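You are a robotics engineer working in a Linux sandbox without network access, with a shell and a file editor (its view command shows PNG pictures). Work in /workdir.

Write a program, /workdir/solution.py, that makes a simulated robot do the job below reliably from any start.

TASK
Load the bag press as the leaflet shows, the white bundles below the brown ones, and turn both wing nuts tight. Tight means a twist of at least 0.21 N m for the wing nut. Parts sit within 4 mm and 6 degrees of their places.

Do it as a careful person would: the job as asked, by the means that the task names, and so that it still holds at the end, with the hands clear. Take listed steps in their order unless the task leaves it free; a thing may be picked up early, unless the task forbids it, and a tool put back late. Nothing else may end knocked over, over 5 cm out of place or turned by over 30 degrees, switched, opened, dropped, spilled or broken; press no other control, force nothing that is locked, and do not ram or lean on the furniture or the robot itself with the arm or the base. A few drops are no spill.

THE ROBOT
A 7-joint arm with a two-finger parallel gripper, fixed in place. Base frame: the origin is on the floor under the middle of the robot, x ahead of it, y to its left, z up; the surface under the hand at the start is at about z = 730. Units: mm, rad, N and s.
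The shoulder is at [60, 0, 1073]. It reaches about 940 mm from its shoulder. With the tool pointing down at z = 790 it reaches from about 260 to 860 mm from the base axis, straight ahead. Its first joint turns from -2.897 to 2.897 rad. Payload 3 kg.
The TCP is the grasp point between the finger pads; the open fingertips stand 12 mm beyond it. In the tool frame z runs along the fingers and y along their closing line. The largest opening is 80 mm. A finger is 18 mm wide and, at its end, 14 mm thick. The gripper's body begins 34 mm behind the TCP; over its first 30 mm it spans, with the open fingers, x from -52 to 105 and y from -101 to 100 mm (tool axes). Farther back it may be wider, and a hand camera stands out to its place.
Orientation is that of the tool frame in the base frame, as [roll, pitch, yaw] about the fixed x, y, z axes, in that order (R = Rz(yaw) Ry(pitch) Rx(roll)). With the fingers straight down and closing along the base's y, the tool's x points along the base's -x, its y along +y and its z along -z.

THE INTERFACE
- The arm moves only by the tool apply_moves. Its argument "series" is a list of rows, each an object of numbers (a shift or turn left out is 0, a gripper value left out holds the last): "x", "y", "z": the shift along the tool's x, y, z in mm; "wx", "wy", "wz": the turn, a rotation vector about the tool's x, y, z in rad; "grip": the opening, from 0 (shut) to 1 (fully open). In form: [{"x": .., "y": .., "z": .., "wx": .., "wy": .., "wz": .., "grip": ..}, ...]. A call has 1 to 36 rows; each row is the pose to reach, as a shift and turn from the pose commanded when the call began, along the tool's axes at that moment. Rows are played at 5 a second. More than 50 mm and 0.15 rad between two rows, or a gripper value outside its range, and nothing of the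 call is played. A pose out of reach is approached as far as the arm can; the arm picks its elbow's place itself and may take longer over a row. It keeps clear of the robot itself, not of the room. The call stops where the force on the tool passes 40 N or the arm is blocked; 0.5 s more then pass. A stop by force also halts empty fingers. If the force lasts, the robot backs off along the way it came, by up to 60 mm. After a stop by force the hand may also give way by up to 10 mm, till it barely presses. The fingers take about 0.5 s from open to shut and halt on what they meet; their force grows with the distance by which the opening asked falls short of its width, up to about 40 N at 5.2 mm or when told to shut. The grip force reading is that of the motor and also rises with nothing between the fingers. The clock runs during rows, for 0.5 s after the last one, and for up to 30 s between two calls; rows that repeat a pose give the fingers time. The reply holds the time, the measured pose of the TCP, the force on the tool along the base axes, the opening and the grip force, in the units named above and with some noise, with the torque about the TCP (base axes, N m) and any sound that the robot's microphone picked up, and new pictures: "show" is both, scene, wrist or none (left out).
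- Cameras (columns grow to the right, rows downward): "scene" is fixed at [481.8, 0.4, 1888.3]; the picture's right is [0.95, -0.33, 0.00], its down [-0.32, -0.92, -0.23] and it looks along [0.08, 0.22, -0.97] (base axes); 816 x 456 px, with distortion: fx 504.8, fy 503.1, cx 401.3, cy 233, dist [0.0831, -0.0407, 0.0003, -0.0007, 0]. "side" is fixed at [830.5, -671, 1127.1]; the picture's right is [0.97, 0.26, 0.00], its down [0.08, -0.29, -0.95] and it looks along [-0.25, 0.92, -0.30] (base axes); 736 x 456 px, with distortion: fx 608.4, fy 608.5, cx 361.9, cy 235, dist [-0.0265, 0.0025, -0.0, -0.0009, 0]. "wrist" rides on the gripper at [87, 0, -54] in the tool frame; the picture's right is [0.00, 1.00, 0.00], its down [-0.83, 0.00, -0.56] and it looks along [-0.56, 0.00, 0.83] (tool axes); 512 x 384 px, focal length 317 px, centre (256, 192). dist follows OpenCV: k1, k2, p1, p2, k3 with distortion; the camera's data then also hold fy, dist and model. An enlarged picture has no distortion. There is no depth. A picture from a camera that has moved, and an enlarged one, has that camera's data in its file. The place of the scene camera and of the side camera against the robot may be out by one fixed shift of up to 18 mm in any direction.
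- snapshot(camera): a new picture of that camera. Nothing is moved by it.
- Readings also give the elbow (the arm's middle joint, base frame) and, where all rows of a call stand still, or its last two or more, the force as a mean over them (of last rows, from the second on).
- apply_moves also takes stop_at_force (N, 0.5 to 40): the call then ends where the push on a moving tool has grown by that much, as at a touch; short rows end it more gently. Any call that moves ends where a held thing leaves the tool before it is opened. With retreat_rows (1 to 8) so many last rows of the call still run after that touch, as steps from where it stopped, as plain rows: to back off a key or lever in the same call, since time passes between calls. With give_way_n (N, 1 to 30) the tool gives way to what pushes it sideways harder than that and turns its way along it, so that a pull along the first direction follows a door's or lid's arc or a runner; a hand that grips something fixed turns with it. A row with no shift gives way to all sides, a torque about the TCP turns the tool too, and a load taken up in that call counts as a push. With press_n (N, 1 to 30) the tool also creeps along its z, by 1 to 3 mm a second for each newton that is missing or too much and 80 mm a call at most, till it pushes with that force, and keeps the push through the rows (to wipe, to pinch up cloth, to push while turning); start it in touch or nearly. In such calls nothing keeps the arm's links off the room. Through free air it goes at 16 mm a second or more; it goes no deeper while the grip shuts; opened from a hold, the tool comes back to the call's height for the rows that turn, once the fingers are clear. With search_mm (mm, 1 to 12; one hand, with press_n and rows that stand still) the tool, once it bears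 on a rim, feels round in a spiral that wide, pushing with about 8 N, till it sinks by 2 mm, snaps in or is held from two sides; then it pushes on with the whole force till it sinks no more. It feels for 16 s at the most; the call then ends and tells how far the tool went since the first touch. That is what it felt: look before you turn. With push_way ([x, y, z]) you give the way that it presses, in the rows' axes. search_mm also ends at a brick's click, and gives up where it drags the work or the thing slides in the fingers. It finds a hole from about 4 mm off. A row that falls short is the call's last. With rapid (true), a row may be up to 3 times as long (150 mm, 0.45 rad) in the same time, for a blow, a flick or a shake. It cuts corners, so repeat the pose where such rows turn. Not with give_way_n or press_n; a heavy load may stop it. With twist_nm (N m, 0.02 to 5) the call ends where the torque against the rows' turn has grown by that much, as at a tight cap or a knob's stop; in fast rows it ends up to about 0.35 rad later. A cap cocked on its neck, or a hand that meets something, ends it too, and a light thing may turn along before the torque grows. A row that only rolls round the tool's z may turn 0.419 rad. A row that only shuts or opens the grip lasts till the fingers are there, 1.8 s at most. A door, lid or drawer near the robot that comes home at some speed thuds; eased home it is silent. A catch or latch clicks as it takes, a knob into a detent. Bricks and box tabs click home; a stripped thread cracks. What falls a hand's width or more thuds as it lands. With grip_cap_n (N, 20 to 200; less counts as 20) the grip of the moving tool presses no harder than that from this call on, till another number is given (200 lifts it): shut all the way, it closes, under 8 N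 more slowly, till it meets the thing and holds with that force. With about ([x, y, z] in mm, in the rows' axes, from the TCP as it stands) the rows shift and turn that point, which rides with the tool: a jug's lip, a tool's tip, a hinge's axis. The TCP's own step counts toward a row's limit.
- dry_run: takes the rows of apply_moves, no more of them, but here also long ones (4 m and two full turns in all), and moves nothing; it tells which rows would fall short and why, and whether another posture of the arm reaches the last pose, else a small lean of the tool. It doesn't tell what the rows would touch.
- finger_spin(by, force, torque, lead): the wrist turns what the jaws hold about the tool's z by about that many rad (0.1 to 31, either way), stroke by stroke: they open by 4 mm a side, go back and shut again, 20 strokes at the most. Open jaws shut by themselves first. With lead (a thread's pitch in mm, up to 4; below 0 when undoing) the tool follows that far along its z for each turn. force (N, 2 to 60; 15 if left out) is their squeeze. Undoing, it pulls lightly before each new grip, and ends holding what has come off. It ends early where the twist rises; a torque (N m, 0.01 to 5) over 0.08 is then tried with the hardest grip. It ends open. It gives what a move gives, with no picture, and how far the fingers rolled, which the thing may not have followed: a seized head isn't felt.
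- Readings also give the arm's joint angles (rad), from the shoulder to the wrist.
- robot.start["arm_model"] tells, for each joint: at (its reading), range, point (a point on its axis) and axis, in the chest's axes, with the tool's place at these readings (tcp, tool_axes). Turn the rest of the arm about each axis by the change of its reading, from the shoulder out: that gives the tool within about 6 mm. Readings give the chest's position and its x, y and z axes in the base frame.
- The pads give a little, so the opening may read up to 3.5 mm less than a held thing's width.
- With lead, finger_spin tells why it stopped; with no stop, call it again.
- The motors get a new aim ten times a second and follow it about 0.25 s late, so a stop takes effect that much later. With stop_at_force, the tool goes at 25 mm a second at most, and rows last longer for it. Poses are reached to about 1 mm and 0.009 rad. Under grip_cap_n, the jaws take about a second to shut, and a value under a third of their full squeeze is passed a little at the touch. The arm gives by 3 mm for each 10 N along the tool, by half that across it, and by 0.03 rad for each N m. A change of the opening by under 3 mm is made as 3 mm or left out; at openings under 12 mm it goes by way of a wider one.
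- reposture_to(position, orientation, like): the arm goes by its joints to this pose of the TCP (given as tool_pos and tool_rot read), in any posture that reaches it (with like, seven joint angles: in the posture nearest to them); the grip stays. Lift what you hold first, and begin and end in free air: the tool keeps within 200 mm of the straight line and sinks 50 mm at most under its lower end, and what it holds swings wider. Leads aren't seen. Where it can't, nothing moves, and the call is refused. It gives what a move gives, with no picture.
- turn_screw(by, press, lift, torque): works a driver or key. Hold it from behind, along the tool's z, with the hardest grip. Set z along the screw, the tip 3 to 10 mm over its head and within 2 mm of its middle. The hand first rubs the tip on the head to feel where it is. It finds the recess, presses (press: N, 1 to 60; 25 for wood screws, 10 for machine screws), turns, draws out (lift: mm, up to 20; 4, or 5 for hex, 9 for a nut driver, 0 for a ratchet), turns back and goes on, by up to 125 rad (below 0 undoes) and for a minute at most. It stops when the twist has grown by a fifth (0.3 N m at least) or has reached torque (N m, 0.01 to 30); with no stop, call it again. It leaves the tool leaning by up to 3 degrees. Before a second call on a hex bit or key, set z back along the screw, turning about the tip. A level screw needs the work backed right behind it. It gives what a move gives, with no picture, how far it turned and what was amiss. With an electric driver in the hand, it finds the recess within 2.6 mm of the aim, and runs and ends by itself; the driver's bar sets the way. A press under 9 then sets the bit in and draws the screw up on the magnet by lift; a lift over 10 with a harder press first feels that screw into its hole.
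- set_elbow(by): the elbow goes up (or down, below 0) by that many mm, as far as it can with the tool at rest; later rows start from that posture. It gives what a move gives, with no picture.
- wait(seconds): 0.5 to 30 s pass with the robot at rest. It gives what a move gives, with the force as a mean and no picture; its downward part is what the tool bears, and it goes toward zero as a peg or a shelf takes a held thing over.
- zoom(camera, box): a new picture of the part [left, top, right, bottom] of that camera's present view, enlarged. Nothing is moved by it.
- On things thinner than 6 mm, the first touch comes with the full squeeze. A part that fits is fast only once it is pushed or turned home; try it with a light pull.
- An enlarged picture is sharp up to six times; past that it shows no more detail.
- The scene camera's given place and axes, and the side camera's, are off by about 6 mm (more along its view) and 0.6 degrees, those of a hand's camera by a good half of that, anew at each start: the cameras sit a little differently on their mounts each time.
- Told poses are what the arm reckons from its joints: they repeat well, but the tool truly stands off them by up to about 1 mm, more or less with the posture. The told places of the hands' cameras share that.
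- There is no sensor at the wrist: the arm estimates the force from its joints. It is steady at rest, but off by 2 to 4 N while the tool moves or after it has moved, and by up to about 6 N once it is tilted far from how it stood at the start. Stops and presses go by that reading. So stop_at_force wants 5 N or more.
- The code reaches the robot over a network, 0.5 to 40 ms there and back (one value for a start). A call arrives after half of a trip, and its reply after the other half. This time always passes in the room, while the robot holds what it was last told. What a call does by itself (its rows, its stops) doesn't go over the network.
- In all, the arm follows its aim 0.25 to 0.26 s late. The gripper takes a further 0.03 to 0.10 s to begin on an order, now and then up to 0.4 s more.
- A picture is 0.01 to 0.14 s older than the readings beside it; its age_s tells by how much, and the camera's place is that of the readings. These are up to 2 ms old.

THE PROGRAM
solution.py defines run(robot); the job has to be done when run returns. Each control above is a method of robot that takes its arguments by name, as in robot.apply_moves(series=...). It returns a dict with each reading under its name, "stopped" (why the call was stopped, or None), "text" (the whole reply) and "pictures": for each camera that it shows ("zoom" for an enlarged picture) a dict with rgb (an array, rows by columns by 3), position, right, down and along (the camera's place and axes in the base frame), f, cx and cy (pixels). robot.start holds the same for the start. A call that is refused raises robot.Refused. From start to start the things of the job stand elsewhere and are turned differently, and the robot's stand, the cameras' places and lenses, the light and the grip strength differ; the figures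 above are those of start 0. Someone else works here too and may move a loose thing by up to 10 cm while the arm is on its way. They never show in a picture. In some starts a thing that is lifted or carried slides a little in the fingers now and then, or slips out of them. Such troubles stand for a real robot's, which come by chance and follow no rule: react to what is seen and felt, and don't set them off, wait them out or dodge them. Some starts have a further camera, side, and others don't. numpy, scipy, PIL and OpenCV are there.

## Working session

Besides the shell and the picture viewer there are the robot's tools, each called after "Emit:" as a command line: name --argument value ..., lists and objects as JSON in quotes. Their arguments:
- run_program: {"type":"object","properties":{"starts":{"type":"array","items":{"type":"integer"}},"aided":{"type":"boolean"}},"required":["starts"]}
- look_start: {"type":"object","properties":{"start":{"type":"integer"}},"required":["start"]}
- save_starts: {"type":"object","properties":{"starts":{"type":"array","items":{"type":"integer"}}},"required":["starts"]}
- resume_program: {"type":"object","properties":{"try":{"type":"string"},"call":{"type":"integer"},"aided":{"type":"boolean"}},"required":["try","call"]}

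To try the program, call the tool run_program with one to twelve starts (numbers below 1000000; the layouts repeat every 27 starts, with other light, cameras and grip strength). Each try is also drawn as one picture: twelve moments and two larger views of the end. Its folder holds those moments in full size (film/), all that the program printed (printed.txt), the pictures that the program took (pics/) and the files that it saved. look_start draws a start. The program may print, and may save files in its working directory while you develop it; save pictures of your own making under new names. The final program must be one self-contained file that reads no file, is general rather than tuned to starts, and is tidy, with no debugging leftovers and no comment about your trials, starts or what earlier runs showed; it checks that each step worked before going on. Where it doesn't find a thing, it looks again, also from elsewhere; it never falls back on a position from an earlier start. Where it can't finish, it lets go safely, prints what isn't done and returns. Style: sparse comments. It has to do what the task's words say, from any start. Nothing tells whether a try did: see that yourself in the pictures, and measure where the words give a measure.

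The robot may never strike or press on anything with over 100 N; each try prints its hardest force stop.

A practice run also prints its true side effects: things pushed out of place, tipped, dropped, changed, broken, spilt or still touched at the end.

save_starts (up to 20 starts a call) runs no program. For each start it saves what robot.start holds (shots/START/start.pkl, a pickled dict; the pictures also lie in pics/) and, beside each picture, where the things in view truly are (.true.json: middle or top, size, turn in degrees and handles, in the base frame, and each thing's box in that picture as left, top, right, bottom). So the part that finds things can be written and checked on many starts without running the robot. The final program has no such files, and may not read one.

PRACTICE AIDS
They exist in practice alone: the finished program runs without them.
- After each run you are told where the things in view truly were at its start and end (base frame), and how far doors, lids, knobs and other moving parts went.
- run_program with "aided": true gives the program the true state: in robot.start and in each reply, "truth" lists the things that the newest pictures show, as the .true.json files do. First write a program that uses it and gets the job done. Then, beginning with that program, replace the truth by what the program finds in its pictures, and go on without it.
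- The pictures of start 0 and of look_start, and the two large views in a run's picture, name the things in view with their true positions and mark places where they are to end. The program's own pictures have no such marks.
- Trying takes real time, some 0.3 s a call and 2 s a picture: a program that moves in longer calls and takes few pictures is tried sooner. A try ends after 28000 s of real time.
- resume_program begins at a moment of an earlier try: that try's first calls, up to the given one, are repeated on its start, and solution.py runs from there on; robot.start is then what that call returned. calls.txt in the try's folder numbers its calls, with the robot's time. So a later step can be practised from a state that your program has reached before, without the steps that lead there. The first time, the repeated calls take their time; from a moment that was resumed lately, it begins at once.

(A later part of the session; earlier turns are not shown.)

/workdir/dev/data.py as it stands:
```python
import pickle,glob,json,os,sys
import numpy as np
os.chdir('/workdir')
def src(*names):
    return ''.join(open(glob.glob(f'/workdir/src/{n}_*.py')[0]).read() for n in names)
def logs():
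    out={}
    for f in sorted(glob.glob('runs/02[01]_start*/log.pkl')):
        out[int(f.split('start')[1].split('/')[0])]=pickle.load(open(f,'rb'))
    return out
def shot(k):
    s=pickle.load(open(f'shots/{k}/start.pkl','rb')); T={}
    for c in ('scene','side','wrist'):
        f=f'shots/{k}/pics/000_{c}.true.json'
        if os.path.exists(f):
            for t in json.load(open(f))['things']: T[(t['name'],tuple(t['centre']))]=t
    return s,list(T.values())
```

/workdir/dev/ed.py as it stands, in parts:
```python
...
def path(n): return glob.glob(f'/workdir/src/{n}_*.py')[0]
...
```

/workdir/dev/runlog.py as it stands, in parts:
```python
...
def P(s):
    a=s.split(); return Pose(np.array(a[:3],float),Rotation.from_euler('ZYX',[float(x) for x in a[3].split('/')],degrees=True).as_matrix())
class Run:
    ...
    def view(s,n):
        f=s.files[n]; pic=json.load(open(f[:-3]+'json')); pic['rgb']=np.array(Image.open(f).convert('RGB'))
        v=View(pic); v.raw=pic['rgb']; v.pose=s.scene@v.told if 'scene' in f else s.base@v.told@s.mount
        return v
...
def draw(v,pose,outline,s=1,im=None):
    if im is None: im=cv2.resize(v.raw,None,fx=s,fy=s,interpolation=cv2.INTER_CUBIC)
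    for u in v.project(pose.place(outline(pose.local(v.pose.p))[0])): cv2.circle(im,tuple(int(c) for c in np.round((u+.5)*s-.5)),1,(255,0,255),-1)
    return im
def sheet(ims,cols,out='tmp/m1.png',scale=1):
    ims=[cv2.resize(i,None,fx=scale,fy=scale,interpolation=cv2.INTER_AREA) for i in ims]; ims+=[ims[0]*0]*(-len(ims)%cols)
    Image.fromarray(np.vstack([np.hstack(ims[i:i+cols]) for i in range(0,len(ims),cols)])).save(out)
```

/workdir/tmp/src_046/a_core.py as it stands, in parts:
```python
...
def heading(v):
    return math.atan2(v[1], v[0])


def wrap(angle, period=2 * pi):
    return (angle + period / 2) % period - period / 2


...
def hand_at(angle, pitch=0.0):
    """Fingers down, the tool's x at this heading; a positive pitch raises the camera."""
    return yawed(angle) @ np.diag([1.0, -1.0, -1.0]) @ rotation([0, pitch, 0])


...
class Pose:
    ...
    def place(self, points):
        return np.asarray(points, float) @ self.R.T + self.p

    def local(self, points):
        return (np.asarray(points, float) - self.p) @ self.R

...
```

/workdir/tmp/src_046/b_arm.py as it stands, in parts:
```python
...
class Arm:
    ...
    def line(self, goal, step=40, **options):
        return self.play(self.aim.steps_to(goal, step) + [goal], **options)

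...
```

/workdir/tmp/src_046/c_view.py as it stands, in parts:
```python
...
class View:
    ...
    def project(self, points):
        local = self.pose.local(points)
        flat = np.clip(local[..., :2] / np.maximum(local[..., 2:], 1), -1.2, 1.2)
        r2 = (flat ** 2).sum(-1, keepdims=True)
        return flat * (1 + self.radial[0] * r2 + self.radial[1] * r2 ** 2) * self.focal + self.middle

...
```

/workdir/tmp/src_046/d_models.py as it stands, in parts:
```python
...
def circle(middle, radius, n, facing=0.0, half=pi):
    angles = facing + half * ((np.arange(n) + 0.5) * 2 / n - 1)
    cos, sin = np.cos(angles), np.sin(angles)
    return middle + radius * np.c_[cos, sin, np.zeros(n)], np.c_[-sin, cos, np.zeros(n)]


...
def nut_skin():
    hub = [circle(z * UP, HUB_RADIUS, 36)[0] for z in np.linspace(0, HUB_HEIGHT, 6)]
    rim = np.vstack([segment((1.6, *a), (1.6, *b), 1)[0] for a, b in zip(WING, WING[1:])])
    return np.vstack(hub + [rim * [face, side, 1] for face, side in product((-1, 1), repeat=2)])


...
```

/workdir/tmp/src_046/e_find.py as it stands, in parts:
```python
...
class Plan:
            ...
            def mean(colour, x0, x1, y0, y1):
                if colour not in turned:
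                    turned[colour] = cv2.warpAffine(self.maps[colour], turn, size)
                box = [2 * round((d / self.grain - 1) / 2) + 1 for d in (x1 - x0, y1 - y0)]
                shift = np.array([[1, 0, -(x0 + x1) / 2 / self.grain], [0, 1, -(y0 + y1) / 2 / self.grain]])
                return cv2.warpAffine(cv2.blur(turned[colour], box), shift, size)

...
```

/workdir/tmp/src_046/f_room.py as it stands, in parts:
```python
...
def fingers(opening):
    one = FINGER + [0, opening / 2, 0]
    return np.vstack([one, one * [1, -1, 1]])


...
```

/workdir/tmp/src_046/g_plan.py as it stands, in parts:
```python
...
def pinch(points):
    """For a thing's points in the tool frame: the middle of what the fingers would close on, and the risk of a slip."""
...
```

```bash
cd /workdir; dev/lg 046_start1025 . 220 | grep -n "put_nut" ; dev/lg 046_start1025 . 220 | awk '/put_nut 1/{c++} c>=1' | grep -v -e '^\. fit' -e greyness | head -70; cat runs/046_start1025/printed.txt | head; ls runs/046_start1025
```

```text
280:> put_nut -1 #392
357:> put_nut 1 #483
383:> put_nut 1 #508
411:> put_nut 1 #534
443:> put_nut 1 #567
598:> put_nut 1 #698
800:> put_nut 1 #865
> put_nut 1 #483
. best_fit [<378.0 521.3 864.9 54.3> 0.25]
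= nut_on 1
> start_nut 1 #486
= stud_tip 1 5.59 -> [372.7, 518.8, 872.0]
> stand_nut #488
> measure_metal metal<489.2 765.9 730.0 0.0>0.49 #488
= identify . metal<489.2 765.9 730.0 0.0>0.49 -> nut<482.2 774.2 738.9 -134.9/87.2/-107.5>0.70
< measure_metal nut<481.8 773.3 739.1 -133.9/88.7/-106.8>0.69
> pick nut<481.8 773.3 739.1 -133.9/88.7/-106.8>0.69 G<477.1 748.3 746.5 h32.9/32.0>58 #494
= settle <477.1 748.3 778.5 h32.9/32.0> <477.1 748.6 778.2 h32.9/32.0>
> check nut<481.8 773.3 739.1 -133.9/88.7/-106.8>0.69 #500
fit <-0.0 0.2 0.6 -0.1/-0.5/0.1> 0.90
> take nut<481.8 773.3 739.1 -133.9/88.7/-106.8>0.69 G<477.1 748.3 746.5 h32.9/32.0>58 #501
= lower 746.55 8 -> True <477.1 748.2 746.4 h33.0/32.3> F [-1.6, 1.9, 1.9] T -0.02 op 59.10 
= grip 0 -> 0.00 <477.0 748.2 746.4 h33.1/32.3> F [-1.6, 1.9, 1.9] T -0.02 op 0.00 
= grip 58.85 -> 58.70 <476.9 748.3 746.4 h33.1/32.3> F [-1.6, 2.0, 1.9] T -0.02 op 58.70 
!! take the grip missed the nut
> recover #504
= grip 80 -> 79.90 <476.9 748.2 925.3 h33.1/32.3> F [-2.4, -0.7, 0.3] T 0.21 op 79.90 
. best_fit [<379.2 519.8 869.0 42.9> 0.24]
= nut_on 1
> put_nut 1 #508
. best_fit [<378.3 520.8 868.1 53.2> 0.26]
= nut_on 1
> start_nut 1 #510
= stud_tip 1 5.59 -> [372.4, 518.8, 872.0]
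> stand_nut #512
= slabs_in . [476.9, 748.3, 730.0] -> []
= look_around [476.9, 748.3, 730.0] metal<510.8 788.4 730.0 0.0>0.18 metal<485.4 733.4 730.0 0.0>0.18
> measure_metal nut<481.8 773.3 739.1 -133.9/88.7/-106.8>0.69 #515
= identify . nut<481.8 773.3 739.1 -133.9/88.7/-106.8>0.69 -> nut<504.5 782.0 739.6 -14.1/89.7/62.8>0.69
< measure_metal nut<504.4 782.2 738.9 -92.8/84.2/-18.2>0.67
> pick nut<504.4 782.2 738.9 -92.8/84.2/-18.2>0.67 G<486.4 758.6 746.6 h35.3/38.0>58 #520
= settle <486.4 758.6 778.6 h35.3/38.0> <486.9 758.2 778.7 h35.3/37.8>
> check nut<504.4 782.2 738.9 -92.8/84.2/-18.2>0.67 #526
fit <0.8 1.2 0.0 0.3/2.2/-0.1> 0.83
> take nut<504.4 782.2 738.9 -92.8/84.2/-18.2>0.67 G<486.4 758.6 746.6 h35.3/38.0>58 #527
= lower 746.60 8 -> True <486.7 758.3 746.5 h35.3/37.8> F [-0.8, 1.2, 2.2] T -0.07 op 58.70 
= grip 0 -> 0.00 <486.6 758.5 746.7 h35.3/37.8> F [-0.9, 1.2, 2.3] T -0.08 op 0.00 
= grip 58.61 -> 58.70 <486.5 758.5 746.7 h35.3/37.8> F [-0.8, 1.2, 2.3] T -0.08 op 58.70 
!! take the grip missed the nut
> recover #530
= grip 80 -> 79.50 <487.0 758.1 925.8 h35.3/37.8> F [-2.3, 0.9, 0.3] T -0.13 op 79.50 
. best_fit [<378.2 520.6 868.2 55.0> 0.23]
= nut_on 1
> put_nut 1 #534
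. best_fit [<377.9 521.2 866.0 52.9> 0.24]
= nut_on 1
> start_nut 1 #536
= stud_tip 1 5.59 -> [372.5, 518.9, 872.0]
> stand_nut #538
= slabs_in . [486.5, 758.5, 730.0] -> []
= look_around [486.5, 758.5, 730.0] metal<485.4 733.4 730.0 0.0>0.18 metal<531.5 743.5 730.0 0.0>0.51 metal<521.5 712.2 730.0 0.0>0.20
> measure_metal nut<504.4 782.2 738.9 -92.8/84.2/-18.2>0.67 #540
= identify . nut<504.4 782.2 738.9 -92.8/84.2/-18.2>0.67
> measure_metal metal<531.5 743.5 730.0 0.0>0.51 #542
= identify . metal<531.5 743.5 730.0 0.0>0.51 -> nut<540.1 742.2 743.7 -7.6/62.2/175.0>0.66
< measure_metal nut<539.9 741.5 743.7 -9.3/63.9/174.4>0.66
> pick nut<539.9 741.5 743.7 -9.3/63.9/174.4>0.66 G<516.5 720.4 746.4 h-154.3/-28.0>80 #548
= settle <516.5 720.4 778.4 h-154.3/-28.0> <516.1 720.8 778.6 h-154.3/-28.1>
> check nut<539.9 741.5 743.7 -9.3/63.9/174.4>0.66 #556
fit <-0.7 0.8 0.2 -1.9/0.3/-0.5> 0.73
> take nut<539.9 741.5 743.7 -9.3/63.9/174.4>0.66 G<516.5 720.4 746.4 h-154.3/-28.0>80 #557
= lower 746.42 8 -> True <516.2 720.1 746.6 h-154.3/-28.0> F [-2.4, -1.4, 1.0] T 0.28 op 79.50 
= grip 0 -> 0.00 <516.2 720.1 746.5 h-154.3/-28.0> F [-2.0, 0.0, 1.0] T 0.10 op 0.00 
= grip 80 -> 79.90 <516.3 720.1 746.6 h-154.3/-28.0> F [-2.0, 0.0, 1.0] T 0.09 op 79.90 
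!! take the grip missed the nut
> recover #560
= grip 80 -> 79.90 <516.4 720.5 925.2 h-154.3/-28.0> F [-1.6, 0.3, 0.9] T 0.28 op 79.90 
Stopped at wing nut 2: no nut is to be found within reach. Not done: wing nut 2, tightening the wing nuts.
calls 1016 troubles: take the grip missed the nut | take the grip missed the nut | take the grip missed the nut | stand_nut no nut is to be found within reach | stand_nut no nut is to be found within reach | stand_nut no nut is to be found within reach
calls.txt
film
film.png
log.txt
pics
printed.txt
solution.py
```

```bash
cd /workdir; cat dev/runlog.py; cat dev/t_loose.py; cat dev/t_room.py; ls runs/046_start1025/pics | head -3; grep -n -E '^ *(48[89]|49[0-9]|50[0-9]) ' runs/046_start1025/calls.txt | cut -c1-150
```

```text
exec(open('/workdir/dev/data.py').read()); exec(src('a','b','c','d','e','f'))
import re
from PIL import Image
np.set_printoptions(precision=2,suppress=True,linewidth=200)
def P(s):
    a=s.split(); return Pose(np.array(a[:3],float),Rotation.from_euler('ZYX',[float(x) for x in a[3].split('/')],degrees=True).as_matrix())
class Run:
    def __init__(s,name):
        s.dir=glob.glob(f'runs/{name}')[0]; s.lines=[l.strip() for l in open(s.dir+'/log.txt')]
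        a=[l for l in s.lines if l.startswith('= adjust')][-1]; s.bed,s.mount,s.base=[P(x) for x in re.findall(r'<([^>]*)>',a.split('->')[1])]
        s.files=dict(zip([int(l.split()[1][1:]) for l in s.lines if l.startswith('pic #')],sorted((f for f in glob.glob(s.dir+'/pics/*.png') if '/000_' not in f),key=lambda f:int(f.split('/')[-1].split('_')[0]))))
        r=[l for l in s.lines if l.startswith('= register')]
        s.scene=P(re.findall(r'<([^>]*)>',r[-1].split('->')[1])[0]) if r else frame()
    def view(s,n):
        f=s.files[n]; pic=json.load(open(f[:-3]+'json')); pic['rgb']=np.array(Image.open(f).convert('RGB'))
        v=View(pic); v.raw=pic['rgb']; v.pose=s.scene@v.told if 'scene' in f else s.base@v.told@s.mount
        return v
    def pic_before(s,i):
        while not s.lines[i].startswith('pic #'): i-=1
        return int(s.lines[i].split()[1][1:])
    def table(s):
        return s.view([int(l.split()[1][1:]) for l in s.lines if l.startswith('pic #') and 'wrist' in l][1]).table_tone()
def draw(v,pose,outline,s=1,im=None):
    if im is None: im=cv2.resize(v.raw,None,fx=s,fy=s,interpolation=cv2.INTER_CUBIC)
    for u in v.project(pose.place(outline(pose.local(v.pose.p))[0])): cv2.circle(im,tuple(int(c) for c in np.round((u+.5)*s-.5)),1,(255,0,255),-1)
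    return im
def sheet(ims,cols,out='tmp/m1.png',scale=1):
    ims=[cv2.resize(i,None,fx=scale,fy=scale,interpolation=cv2.INTER_AREA) for i in ims]; ims+=[ims[0]*0]*(-len(ims)%cols)
    Image.fromarray(np.vstack([np.hstack(ims[i:i+cols]) for i in range(0,len(ims),cols)])).save(out)
exec(open('/workdir/dev/t_room.py').read())
import time
s,_=shot(1001%27); r=Rb(); r.start=s; arm=Arm(r); room=Room()
room.bed=frame(459.1,467.3,730,radians(-43)); room.things=[Thing('leaflet',frame(632.8,656.4,730,radians(-46)))]
for kind in ORDER: room.parts.append(Thing(kind,frame(z=room.top())))
plan=Planner(arm,HandCamera(arm),room)
def nut_at(p,tilt,yaw):
    R=Rotation.from_euler('ZY',[yaw,tilt],degrees=True).as_matrix(); n=Thing('nut',Pose(at_height(p,730)-13*R[:,2],R))
    n.pose=n.pose.shifted((730-underside(n))*UP); return n
def show(n):
    room.things=room.things[:1]+[n]; g=plan.loose_grasp(n)
    if not g: return '   --------   '
    l=g.tool.local(n.pose.place(nut_skin())); ask=abs(math.degrees(wrap(heading(n.pose.R[:,1])-g.tool.yaw-pi/2,pi)))
    return 'a%2d p%3d x%3d r%.1f'%(round(ask),math.degrees(g.pitch),l[:,0].mean(),pinch(l)[1])
t=time.time()
print('1001',show(Thing('nut',frame(340.5,581,730,radians(42))))),print(time.time()-t)
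for name,p in (('free',[0,-200,0]),('end',None),('side',None),('far840',840),('far870',870),('far890',890)):
    for tilt in (0,88,117):
        out=[]
        for yaw in (0,30,60,90,135,180):
            if name=='free': n=nut_at(room.bed.place(p),tilt,yaw-43)
            elif name[:3]=='far': n=nut_at(arm.chain.polar(0,p,730),tilt,yaw)
            else:
                n=nut_at(room.bed.p,tilt,yaw-43); l=room.bed.local(n.pose.place(nut_skin()))
                n.pose=n.pose.shifted(room.bed.R@([-136-l[:,0].max(),0,0] if name=='end' else [0,-46-l[:,1].max(),0]))
            out.append(show(n))
        print('%-6s %3d'%(name,tilt),' | '.join(out))
exec(open('/workdir/dev/runlog.py').read()); exec(src('g'))
class Rb: pass
def load(f):
    k=int(f.split('start')[1].split('/')[0]); T,area,bp,bR,n=pickle.load(open(f,'rb'))
    s,_=shot(k%27); r=Rb(); r.start=s; arm=Arm(r); room=Room()
    room.things=[Thing(a,Pose(p,R),sc) for a,p,R,sc in T]; room.area=area; room.bed=Pose(bp,bR)
    for kind in ORDER[:n-3]: room.parts.append(Thing(kind,frame(z=room.top())))
    return room,Planner(arm,HandCamera(arm),room)
def top(room,extra=(),s=0.45):
    im=np.full((500,500,3),255,np.uint8); c=room.bed.p[:2]
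    px=lambda p:np.int32((np.asarray(p)[...,:2]-c)*[s,-s]+250)
    cv2.polylines(im,[px(room.area)],True,(0,200,0))
    for t in room.things+room.press()+list(extra):
        m,h=box_of(t); q=m.place(np.array([(-1,-1,-1),(1,-1,-1),(1,1,-1),(-1,1,-1)])*h)
        cv2.polylines(im,[px(q)],True,(255,0,0) if t in extra else (0,0,0)); 
        if t.kind not in('stud',): cv2.putText(im,t.kind[:3],tuple(px(m.p).tolist()),0,.35,(0,0,255))
    cv2.circle(im,tuple(px([60,0]).tolist()),5,(255,0,0))
    return im
000_scene.json
000_scene.png
000_side.json
488:488 766.0 s zoom
489:489 769.0 s apply_moves
490:490 770.1 s reposture_to
491:491 770.1 s zoom
492:492 773.2 s apply_moves
493:493 774.2 s reposture_to
494:494 774.3 s zoom
495:495 779.2 s apply_moves
496:496 780.7 s apply_moves
497:497 781.7 s apply_moves
498:498 782.6 s apply_moves
499:499 783.6 s apply_moves
500:500 784.5 s apply_moves
501:501 784.5 s zoom
502:502 787.2 s apply_moves
503:503 788.8 s apply_moves
504:504 789.9 s apply_moves
505:505 791.6 s apply_moves
506:506 792.8 s apply_moves
507:507 795.5 s apply_moves
508:508 795.6 s zoom
509:509 796.7 s apply_moves
```

View /workdir/runs/046_start1025/film.png

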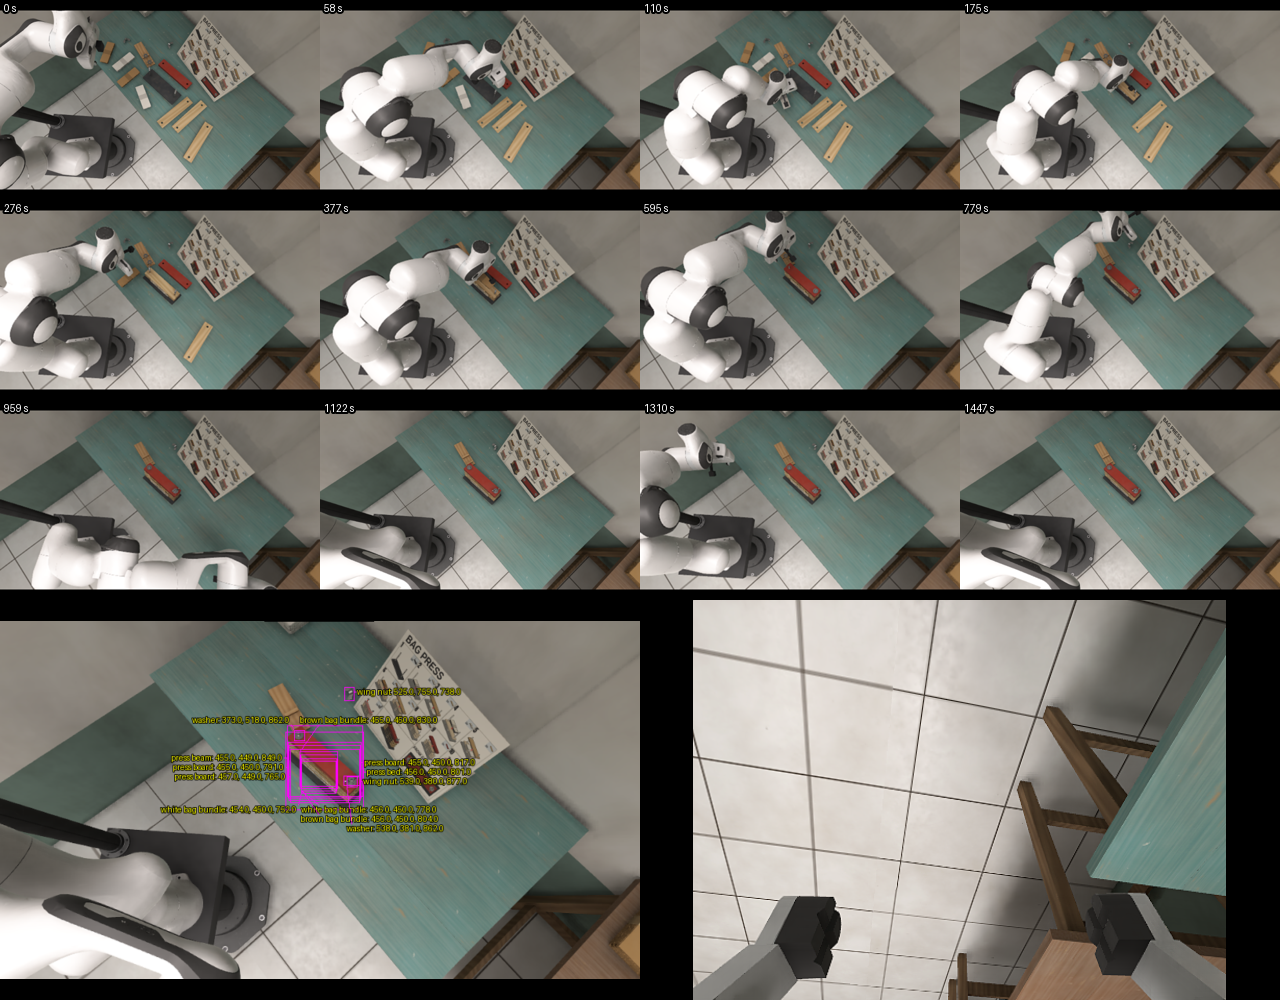

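```bash
cd /workdir; cat > tmp/t1.py <<'E'
exec(open('/workdir/dev/t_room.py').read())
r=Run('046_start1025')
cases=[(501,'481.8 773.3 739.1 -133.9/88.7/-106.8',(477.1,748.3,746.5,32.9,32),58),(527,'504.4 782.2 738.9 -92.8/84.2/-18.2',(486.4,758.6,746.6,35.3,38),58),(557,'539.9 741.5 743.7 -9.3/63.9/174.4',(516.5,720.4,746.4,-154.3,-28),80)]
ims=[]
import matplotlib; matplotlib.use('Agg')
import matplotlib.pyplot as plt
fig,ax=plt.subplots(2,3,figsize=(13,8))
for k,(n,p,g,op) in enumerate(cases):
    v=r.view(n); nut=P(p); im=draw(v,nut,nut_outline,1)
    tool=Pose(np.array(g[:3]),hand_at(radians(g[3]),radians(g[4])))
    l=tool.local(nut.place(nut_skin())); print(pinch(l), l.mean(0))
    for u in v.project(tool.place(fingers(op))): cv2.circle(im,tuple(int(c) for c in u),1,(255,255,0),-1)
    ims.append(im)
    ax[0,k].plot(l[:,1],l[:,0],'.',ms=2); m=(np.abs(l[:,0])<9)&(l[:,2]<12); ax[0,k].plot(l[m,1],l[m,0],'r.',ms=3); ax[0,k].axhline(9);ax[0,k].axhline(-9); ax[0,k].set_aspect(1)
    ax[1,k].plot(l[:,0],-l[:,2],'.',ms=2); ax[1,k].plot(l[m,0],-l[m,2],'r.',ms=3); ax[1,k].plot([-9,-9,9,9],[10,-12,-12,10]); ax[1,k].set_aspect(1)
plt.savefig('tmp/m2.png',dpi=70)
sheet(ims,3)
E
python3 tmp/t1.py
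```

```text
Traceback (most recent call last):
  File "/workdir/tmp/t1.py", line 5, in <module>
    import matplotlib; matplotlib.use('Agg')
    ^^^^^^^^^^^^^^^^^
ModuleNotFoundError: No module named 'matplotlib'
```

```bash
cd /workdir; cat > tmp/t1.py <<'E'
exec(open('/workdir/dev/t_room.py').read())
r=Run('046_start1025')
cases=[(501,'481.8 773.3 739.1 -133.9/88.7/-106.8',(477.1,748.3,746.5,32.9,32),58),(527,'504.4 782.2 738.9 -92.8/84.2/-18.2',(486.4,758.6,746.6,35.3,38),58),(557,'539.9 741.5 743.7 -9.3/63.9/174.4',(516.5,720.4,746.4,-154.3,-28),80)]
ims=[];a=[];b=[]
for k,(n,p,g,op) in enumerate(cases):
    v=r.view(n); nut=P(p); im=draw(v,nut,nut_outline,1)
    tool=Pose(np.array(g[:3]),hand_at(radians(g[3]),radians(g[4])))
    l=tool.local(nut.place(nut_skin())); print(pinch(l), l.mean(0))
    ims.append(cv2.resize(im,(400,300)))
    m=(np.abs(l[:,0])<9)&(l[:,2]<12)
    A=np.full((300,400,3),255,np.uint8); B=A.copy()
    for q,mm in zip(l,m):
        cv2.circle(A,(int(200+4*q[1]),int(150-4*q[0])),1,(255,0,0) if mm else (0,0,255),-1)
        cv2.circle(B,(int(200+4*q[0]),int(150+4*q[2])),1,(255,0,0) if mm else (0,0,255),-1)
    cv2.line(A,(0,114),(400,114),0); cv2.line(A,(0,186),(400,186),0)
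    cv2.rectangle(B,(164,100),(236,198),0)
    a.append(A); b.append(B)
sheet(ims+a+b,3)
E
python3 tmp/t1.py
```

```text
(np.float64(0.004336457192690268), np.float64(0.17400268301487118)) [15.54 -8.96 18.52]
(np.float64(-0.045213007793933), np.float64(0.5413955994530197)) [15.32  1.39 20.41]
(np.float64(0.0019326448791088247), np.float64(0.7345282687631038)) [-15.56  13.6   16.76]
```

View /workdir/tmp/m1.png

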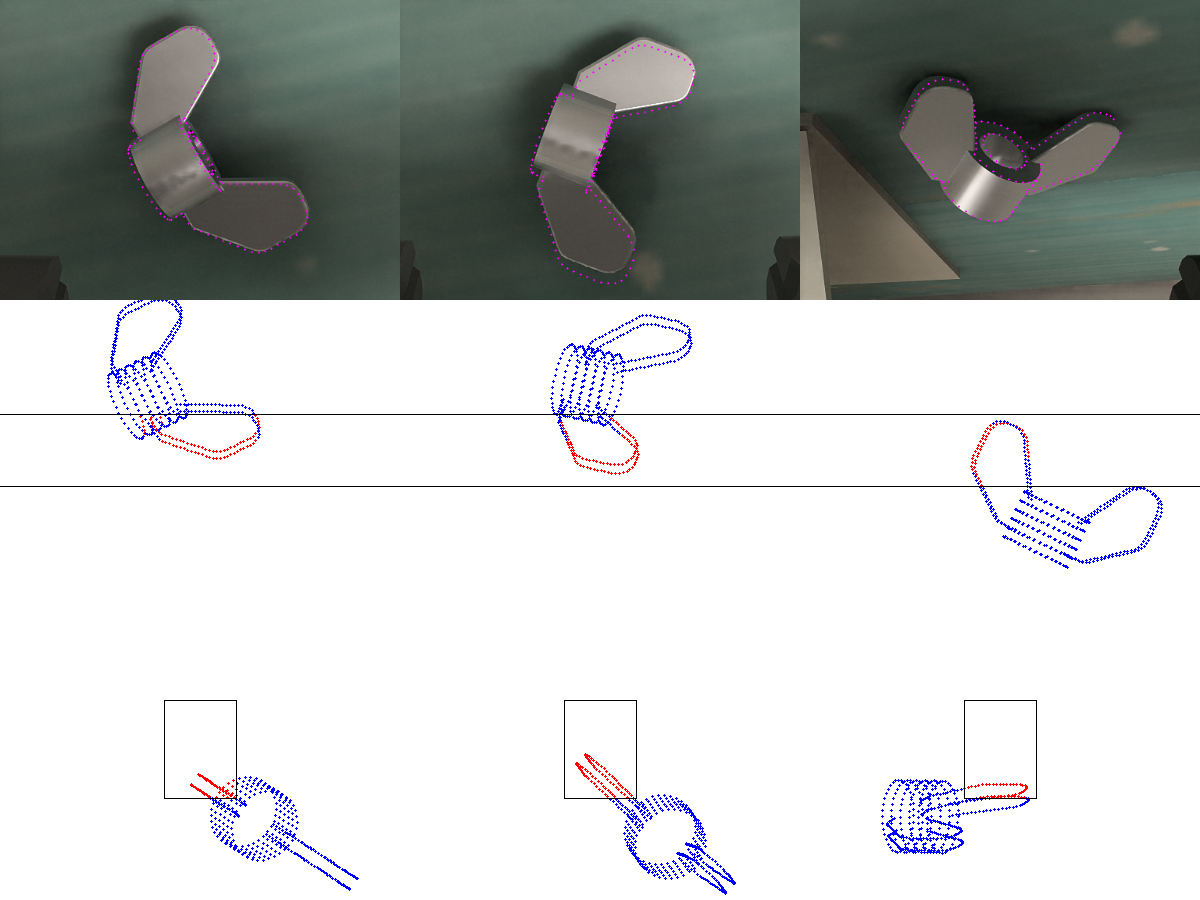

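```bash
cd /workdir; python3 -c "import mujoco" 2>&1 | tail -1; cat > tmp/t2.py <<'E'
exec(open('/workdir/dev/t_room.py').read())
rows=[]
for d in sorted(glob.glob('runs/0[34]*')):
    if not os.path.exists(d+'/log.txt'): continue
    L=[l.strip() for l in open(d+'/log.txt')]
    for i,l in enumerate(L):
        m=re.match(r'> take nut<([^>]*)>\S* G<(\S+) (\S+) (\S+) h(\S+)/(\S+)>(\d+)',l)
        if not m: continue
        a=m.group(1)
        if a.split()[3].count('/')==0: a+='/0/0'
        nut=P(a); g=[float(x) for x in m.groups()[1:]]
        tool=Pose(np.array(g[:3]),hand_at(radians(g[3]),radians(g[4])))
        l_=tool.local(nut.place(nut_skin()))
        ask=abs(math.degrees(wrap(heading(nut.R[:,1])-tool.yaw-pi/2,pi)))
        res=[x for x in L[i+1:i+8] if x.startswith('= grip 0')]
        op=float(res[0].split()[4]) if res else -1
        nxt=' '.join(x for x in L[i+1:i+25] if x.startswith('!!'))[:50]
        r=math.hypot(nut.p[0]-60,nut.p[1])
        tilt=math.degrees(math.acos(nut.R[2,2]))
        if ask>8 or op<44: rows.append((d[5:],'r%d tilt%3d lvl%5.2f ask%2d pitch%3d'%(r,tilt,nut.R[2,1],ask,g[4]),'m(%5.1f %5.1f)'%(l_[:,0].mean(),l_[:,2].mean()),'risk%.2f'%pinch(l_)[1],'op%.1f'%op,nxt))
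for r in rows: print(*r)
E
sed -i '1a import os' tmp/t2.py; python3 tmp/t2.py
```

```text
Traceback (most recent call last):
  File "/workdir/tmp/t2.py", line 20, in <module>
    tilt=math.degrees(math.acos(nut.R[2,2]))
                      ~~~~~~~~~^^^^^^^^^^^^
ValueError: math domain error
```

```bash
cd /workdir; cat dev/data.py; cat > tmp/t3.py <<'E'
exec(open('/workdir/dev/t_room.py').read())
for k in range(27):
    s,T=shot(k)
    T=T['scene'] if isinstance(T,dict) and 'scene' in T else T
    print(k,' '.join('%s r%d z%d t%s|'%(t['name'][:6],math.hypot(t['centre'][0]-60,t['centre'][1]),t['centre'][2],t.get('tilt')) for t in T if t['name'] in('wing nut','press beam')))
E
python3 tmp/t3.py
```

```text
import pickle,glob,json,os,sys
import numpy as np
os.chdir('/workdir')
def src(*names):
    return ''.join(open(glob.glob(f'/workdir/src/{n}_*.py')[0]).read() for n in names)
def logs():
    out={}
    for f in sorted(glob.glob('runs/02[01]_start*/log.pkl')):
        out[int(f.split('start')[1].split('/')[0])]=pickle.load(open(f,'rb'))
    return out
def shot(k):
    s=pickle.load(open(f'shots/{k}/start.pkl','rb')); T={}
    for c in ('scene','side','wrist'):
        f=f'shots/{k}/pics/000_{c}.true.json'
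        if os.path.exists(f):
            for t in json.load(open(f))['things']: T[(t['name'],tuple(t['centre']))]=t
    return s,list(T.values())
0 press  r749 z741 t0| wing n r636 z739 t90| wing n r857 z739 t90|
1 press  r828 z741 t0| wing n r721 z739 t90| wing n r793 z739 t90|
2 press  r735 z741 t0| wing n r760 z739 t90| wing n r845 z739 t90|
3 press  r724 z741 t0| wing n r864 z739 t90| wing n r862 z739 t90|
4 press  r692 z741 t0| wing n r780 z739 t90| wing n r596 z739 t90|
5 press  r738 z741 t0| wing n r735 z739 t90| wing n r717 z739 t90|
6 press  r847 z741 t0| wing n r737 z739 t90| wing n r695 z739 t90|
7 press  r605 z741 t0| wing n r625 z739 t90| wing n r524 z739 t90|
8 press  r650 z741 t0| wing n r630 z739 t90| wing n r782 z739 t90|
9 press  r746 z741 t0| wing n r736 z739 t90| wing n r813 z739 t90|
10 press  r709 z741 t0| wing n r721 z739 t90| wing n r794 z739 t90|
11 press  r746 z741 t0| wing n r674 z739 t90| wing n r870 z739 t90|
12 press  r760 z741 t0| wing n r655 z739 t90| wing n r523 z739 t90|
13 press  r743 z741 t0| wing n r803 z739 t90| wing n r631 z739 t90|
14 press  r821 z741 t0| wing n r801 z739 t90| wing n r790 z747 t90|
15 press  r728 z741 t0| wing n r643 z739 t90| wing n r714 z739 t90|
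16 press  r608 z741 t0| wing n r571 z739 t90| wing n r743 z739 t90|
17 press  r784 z741 t0| wing n r757 z740 t87| wing n r812 z739 t90|
18 press  r680 z741 t0| wing n r868 z739 t90| wing n r784 z739 t90|
19 press  r624 z741 t0| wing n r506 z739 t90| wing n r695 z739 t90|
20 press  r678 z741 t0| wing n r661 z747 t90| wing n r702 z739 t90|
21 press  r676 z741 t0| wing n r826 z739 t90| wing n r747 z739 t90|
22 press  r737 z741 t0| wing n r776 z739 t90| wing n r606 z739 t126|
23 press  r775 z741 t0| wing n r798 z739 t90| wing n r656 z739 t90|
24 press  r712 z741 t0| wing n r804 z739 t90| wing n r798 z739 t90|
25 press  r753 z741 t0| wing n r826 z739 t90| wing n r775 z739 t90|
26 press  r722 z741 t0| wing n r880 z739 t90| wing n r786 z739 t90|
```

```bash
cd /workdir; sed -i 's/math.acos(nut.R\[2,2\])/math.acos(np.clip(nut.R[2,2],-1,1))/' tmp/t2.py; python3 tmp/t2.py; python3 -c "import mujoco; print(mujoco.__version__)"; pip list 2>/dev/null | head -40
```

```text
3.10.0Traceback (most recent call last):
  File "/workdir/tmp/t2.py", line 12, in <module>
    nut=P(a); g=[float(x) for x in m.groups()[1:]]
  File "<string>", line 6, in P
ValueError: could not convert string to float: 'h54.1'
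```

```bash
cd /workdir; sed -i "s/        if a.split()\[3\].count('\/')==0/        if 'h' in a: continue\n        if a.split()[3].count('\/')==0/" tmp/t2.py; python3 tmp/t2.py
```

```text
031_start25 r830 tilt 90 lvl 0.03 ask89 pitch-15 m(  1.6   6.3) risk1.24 op15.0 
031_start26 r881 tilt 89 lvl-0.02 ask70 pitch 32 m(  7.3  13.5) risk0.50 op15.5 
033_start27 r857 tilt 90 lvl 0.03 ask89 pitch 32 m( -4.0   6.3) risk1.42 op11.6 
033_start31 r598 tilt 90 lvl 0.05 ask89 pitch-15 m(  1.7   6.3) risk0.98 op15.1 
033_start32 r715 tilt 89 lvl 0.05 ask89 pitch  0 m(  0.0   4.5) risk0.04 op13.9 
033_start37 r782 tilt 89 lvl-0.04 ask 9 pitch-15 m(  9.4   4.1) risk0.02 op49.7 
033_start38 r875 tilt 90 lvl 0.02 ask80 pitch 38 m( -4.7   6.0) risk2.42 op11.8 
033_start44 r808 tilt 90 lvl-0.01 ask89 pitch 15 m( -1.7   6.4) risk1.24 op15.2 
033_start44 r763 tilt 87 lvl-0.04 ask19 pitch  0 m(  1.8   4.1) risk0.11 op4.0 
033_start45 r863 tilt 89 lvl-0.05 ask70 pitch 38 m( -4.7   5.9) risk2.68 op11.7 
035_start28 r724 tilt 91 lvl-0.04 ask80 pitch  0 m(  0.0   4.6) risk1.87 op14.2 !! take the hand met something over the nut
035_start28 r556 tilt 89 lvl 0.04 ask 0 pitch  0 m(  8.1   4.5) risk0.02 op-1.0 !! take the hand met something over the nut
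035_start28 r556 tilt 90 lvl 0.04 ask10 pitch  0 m(  7.9   4.6) risk0.02 op-1.0 !! take the hand met something over the nut
035_start28 r556 tilt 90 lvl 0.05 ask10 pitch  0 m(  7.9   4.6) risk0.02 op-1.0 !! take the hand met something over the nut
035_start28 r556 tilt 89 lvl 0.04 ask 9 pitch  0 m(  7.9   4.5) risk0.03 op-1.0 !! take the hand met something over the nut
035_start28 r556 tilt 88 lvl 0.04 ask10 pitch  0 m(  7.9   4.4) risk0.03 op-1.0 !! take the hand met something over the nut
035_start28 r557 tilt 89 lvl 0.04 ask 9 pitch  0 m(  7.9   4.5) risk0.02 op-1.0 !! take the hand met something over the nut
035_start28 r558 tilt 89 lvl 0.05 ask 9 pitch  0 m(  8.0   4.6) risk0.01 op-1.0 !! take the hand met something over the nut
035_start30 r873 tilt 84 lvl-0.03 ask30 pitch 32 m( -3.5   5.6) risk0.39 op39.7 
035_start30 r869 tilt 90 lvl 0.03 ask40 pitch 38 m(  0.6  10.1) risk0.69 op15.2 !! take the nut slipped out
035_start33 r695 tilt 89 lvl-0.02 ask89 pitch-15 m(  1.7   6.4) risk1.24 op14.4 
035_start41 r801 tilt 90 lvl-0.03 ask89 pitch 15 m( -1.7   6.4) risk1.25 op14.6 
035_start42 r642 tilt 89 lvl 0.05 ask49 pitch  0 m(-12.3   4.6) risk0.71 op0.0 !! take the grip missed the nut
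035_start42 r688 tilt 90 lvl 0.15 ask79 pitch  0 m(  0.0   4.6) risk1.90 op14.3 
035_start46 r682 tilt 89 lvl-0.05 ask20 pitch  0 m(  0.1   4.4) risk0.27 op48.9 
035_start51 r815 tilt 89 lvl-0.04 ask89 pitch-15 m(  1.7   6.2) risk1.24 op15.0 
035_start51 r807 tilt 89 lvl 0.02 ask69 pitch-15 m(  1.7   6.3) risk0.99 op15.0 
036_start30 r874 tilt 83 lvl-0.04 ask30 pitch 32 m( -3.4   5.5) risk0.39 op0.0 !! take the grip missed the nut
036_start30 r753 tilt 90 lvl 0.04 ask89 pitch  0 m(  0.0   4.6) risk0.05 op13.9 
036_start30 r869 tilt 90 lvl 0.02 ask39 pitch 38 m(  0.6  10.2) risk0.69 op15.5 
036_start30 r702 tilt116 lvl 0.01 ask79 pitch  0 m( -0.0   5.1) risk1.01 op13.9 
036_start53 r881 tilt 90 lvl-0.04 ask69 pitch 32 m(  7.3  13.4) risk0.50 op15.4 
036_start54 r626 tilt 90 lvl-0.05 ask 9 pitch  0 m( -7.9   4.6) risk0.02 op49.3 
036_start54 r858 tilt 90 lvl 0.03 ask89 pitch 32 m( -4.0   6.3) risk1.42 op11.6 !! set_down the nut slipped out
036_start54 r850 tilt117 lvl 0.01 ask19 pitch 32 m( -4.1   6.7) risk0.39 op37.7 
036_start54 r558 tilt 89 lvl-0.03 ask89 pitch  0 m(  0.0   4.6) risk0.05 op13.9 
036_start57 r873 tilt 85 lvl-0.04 ask30 pitch 32 m( -3.5   5.7) risk0.38 op41.6 
036_start57 r869 tilt 90 lvl 0.02 ask40 pitch 38 m(  0.6  10.2) risk0.69 op15.4 
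036_start58 r598 tilt 90 lvl 0.05 ask89 pitch-15 m(  1.7   6.3) risk1.11 op14.9 
036_start59 r715 tilt 90 lvl 0.04 ask89 pitch  0 m( -0.0   4.6) risk0.05 op13.9 
041_start1002 r873 tilt 89 lvl-0.06 ask29 pitch 32 m( -3.9   6.2) risk0.39 op0.0 !! take the grip missed the nut
041_start1003 r598 tilt 92 lvl 0.09 ask89 pitch-15 m(  1.7   6.2) risk1.07 op15.0 
041_start1004 r714 tilt 88 lvl 0.06 ask89 pitch  0 m( -0.1   4.4) risk0.03 op14.0 
041_start1005 r695 tilt 90 lvl-0.05 ask89 pitch-15 m(  1.7   6.3) risk0.97 op15.4 
041_start1009 r782 tilt 87 lvl 0.13 ask10 pitch-15 m(  9.3   3.7) risk0.07 op50.0 
041_start1010 r874 tilt 90 lvl 0.03 ask80 pitch 38 m( -4.7   6.0) risk2.32 op11.9 
045_start1013 r801 tilt 90 lvl-0.04 ask50 pitch  0 m(-13.3   4.6) risk0.04 op15.1 
045_start1014 r580 tilt  0 lvl 0.00 ask59 pitch  0 m( -0.0   2.7) risk0.00 op17.6 
045_start1016 r809 tilt 89 lvl-0.05 ask10 pitch 25 m( -1.3   7.5) risk0.01 op49.5 
045_start1016 r764 tilt 86 lvl-0.04 ask 9 pitch  0 m( -2.0   3.9) risk0.01 op49.5 
045_start1017 r863 tilt 89 lvl-0.05 ask40 pitch 32 m(  8.2  14.0) risk0.12 op38.9 
045_start1020 r736 tilt 89 lvl-0.04 ask10 pitch  0 m( -2.0   4.5) risk0.02 op49.6 
046_start1022 r645 tilt 90 lvl-0.06 ask49 pitch  0 m( 13.3   4.6) risk0.03 op15.5 
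046_start1023 r807 tilt 89 lvl 0.03 ask49 pitch  0 m(-13.3   4.6) risk0.03 op15.4 
046_start1023 r815 tilt 89 lvl-0.08 ask19 pitch-15 m( -7.9   8.7) risk0.07 op48.9 
046_start1024 r831 tilt 90 lvl 0.04 ask50 pitch 15 m( 11.3   9.7) risk0.05 op15.4 
046_start1025 r880 tilt 90 lvl-0.02 ask59 pitch 32 m( 15.5  18.5) risk0.17 op0.0 !! take the grip missed the nut
046_start1025 r899 tilt 84 lvl-0.03 ask70 pitch 38 m( 15.3  20.4) risk0.54 op0.0 !! take the grip missed the nut
046_start1025 r883 tilt115 lvl 0.04 ask29 pitch-28 m(-15.6  16.8) risk0.73 op0.0 !! take the grip missed the nut
046_start1026 r858 tilt 90 lvl 0.03 ask50 pitch 25 m( 12.6  13.9) risk0.04 op15.7 
046_start1026 r626 tilt 90 lvl-0.06 ask10 pitch  0 m( -2.0   4.6) risk0.01 op49.5 
046_start1027 r785 tilt 90 lvl-0.05 ask10 pitch-15 m( -0.2   6.8) risk0.02 op49.7 
046_start1029 r868 tilt 90 lvl 0.03 ask49 pitch 25 m( 12.6  13.9) risk0.03 op15.3 
046_start1029 r873 tilt 88 lvl-0.04 ask19 pitch 32 m(  1.2   9.2) risk0.07 op48.9 
046_start1029 r593 tilt115 lvl 0.06 ask40 pitch  0 m(-21.4   4.3) risk0.03 op15.0 
046_start1029 r668 tilt116 lvl 0.02 ask 9 pitch  0 m(  1.8   4.9) risk0.01 op49.2 
046_start1030 r598 tilt 91 lvl 0.06 ask50 pitch-15 m( -4.8   7.9) risk0.18 op15.8 
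046_start1031 r748 tilt 91 lvl 0.06 ask 9 pitch  0 m(  6.0   4.5) risk0.00 op49.6 
046_start1031 r715 tilt 90 lvl 0.06 ask89 pitch  0 m(  0.1   4.6) risk0.05 op14.3 
```

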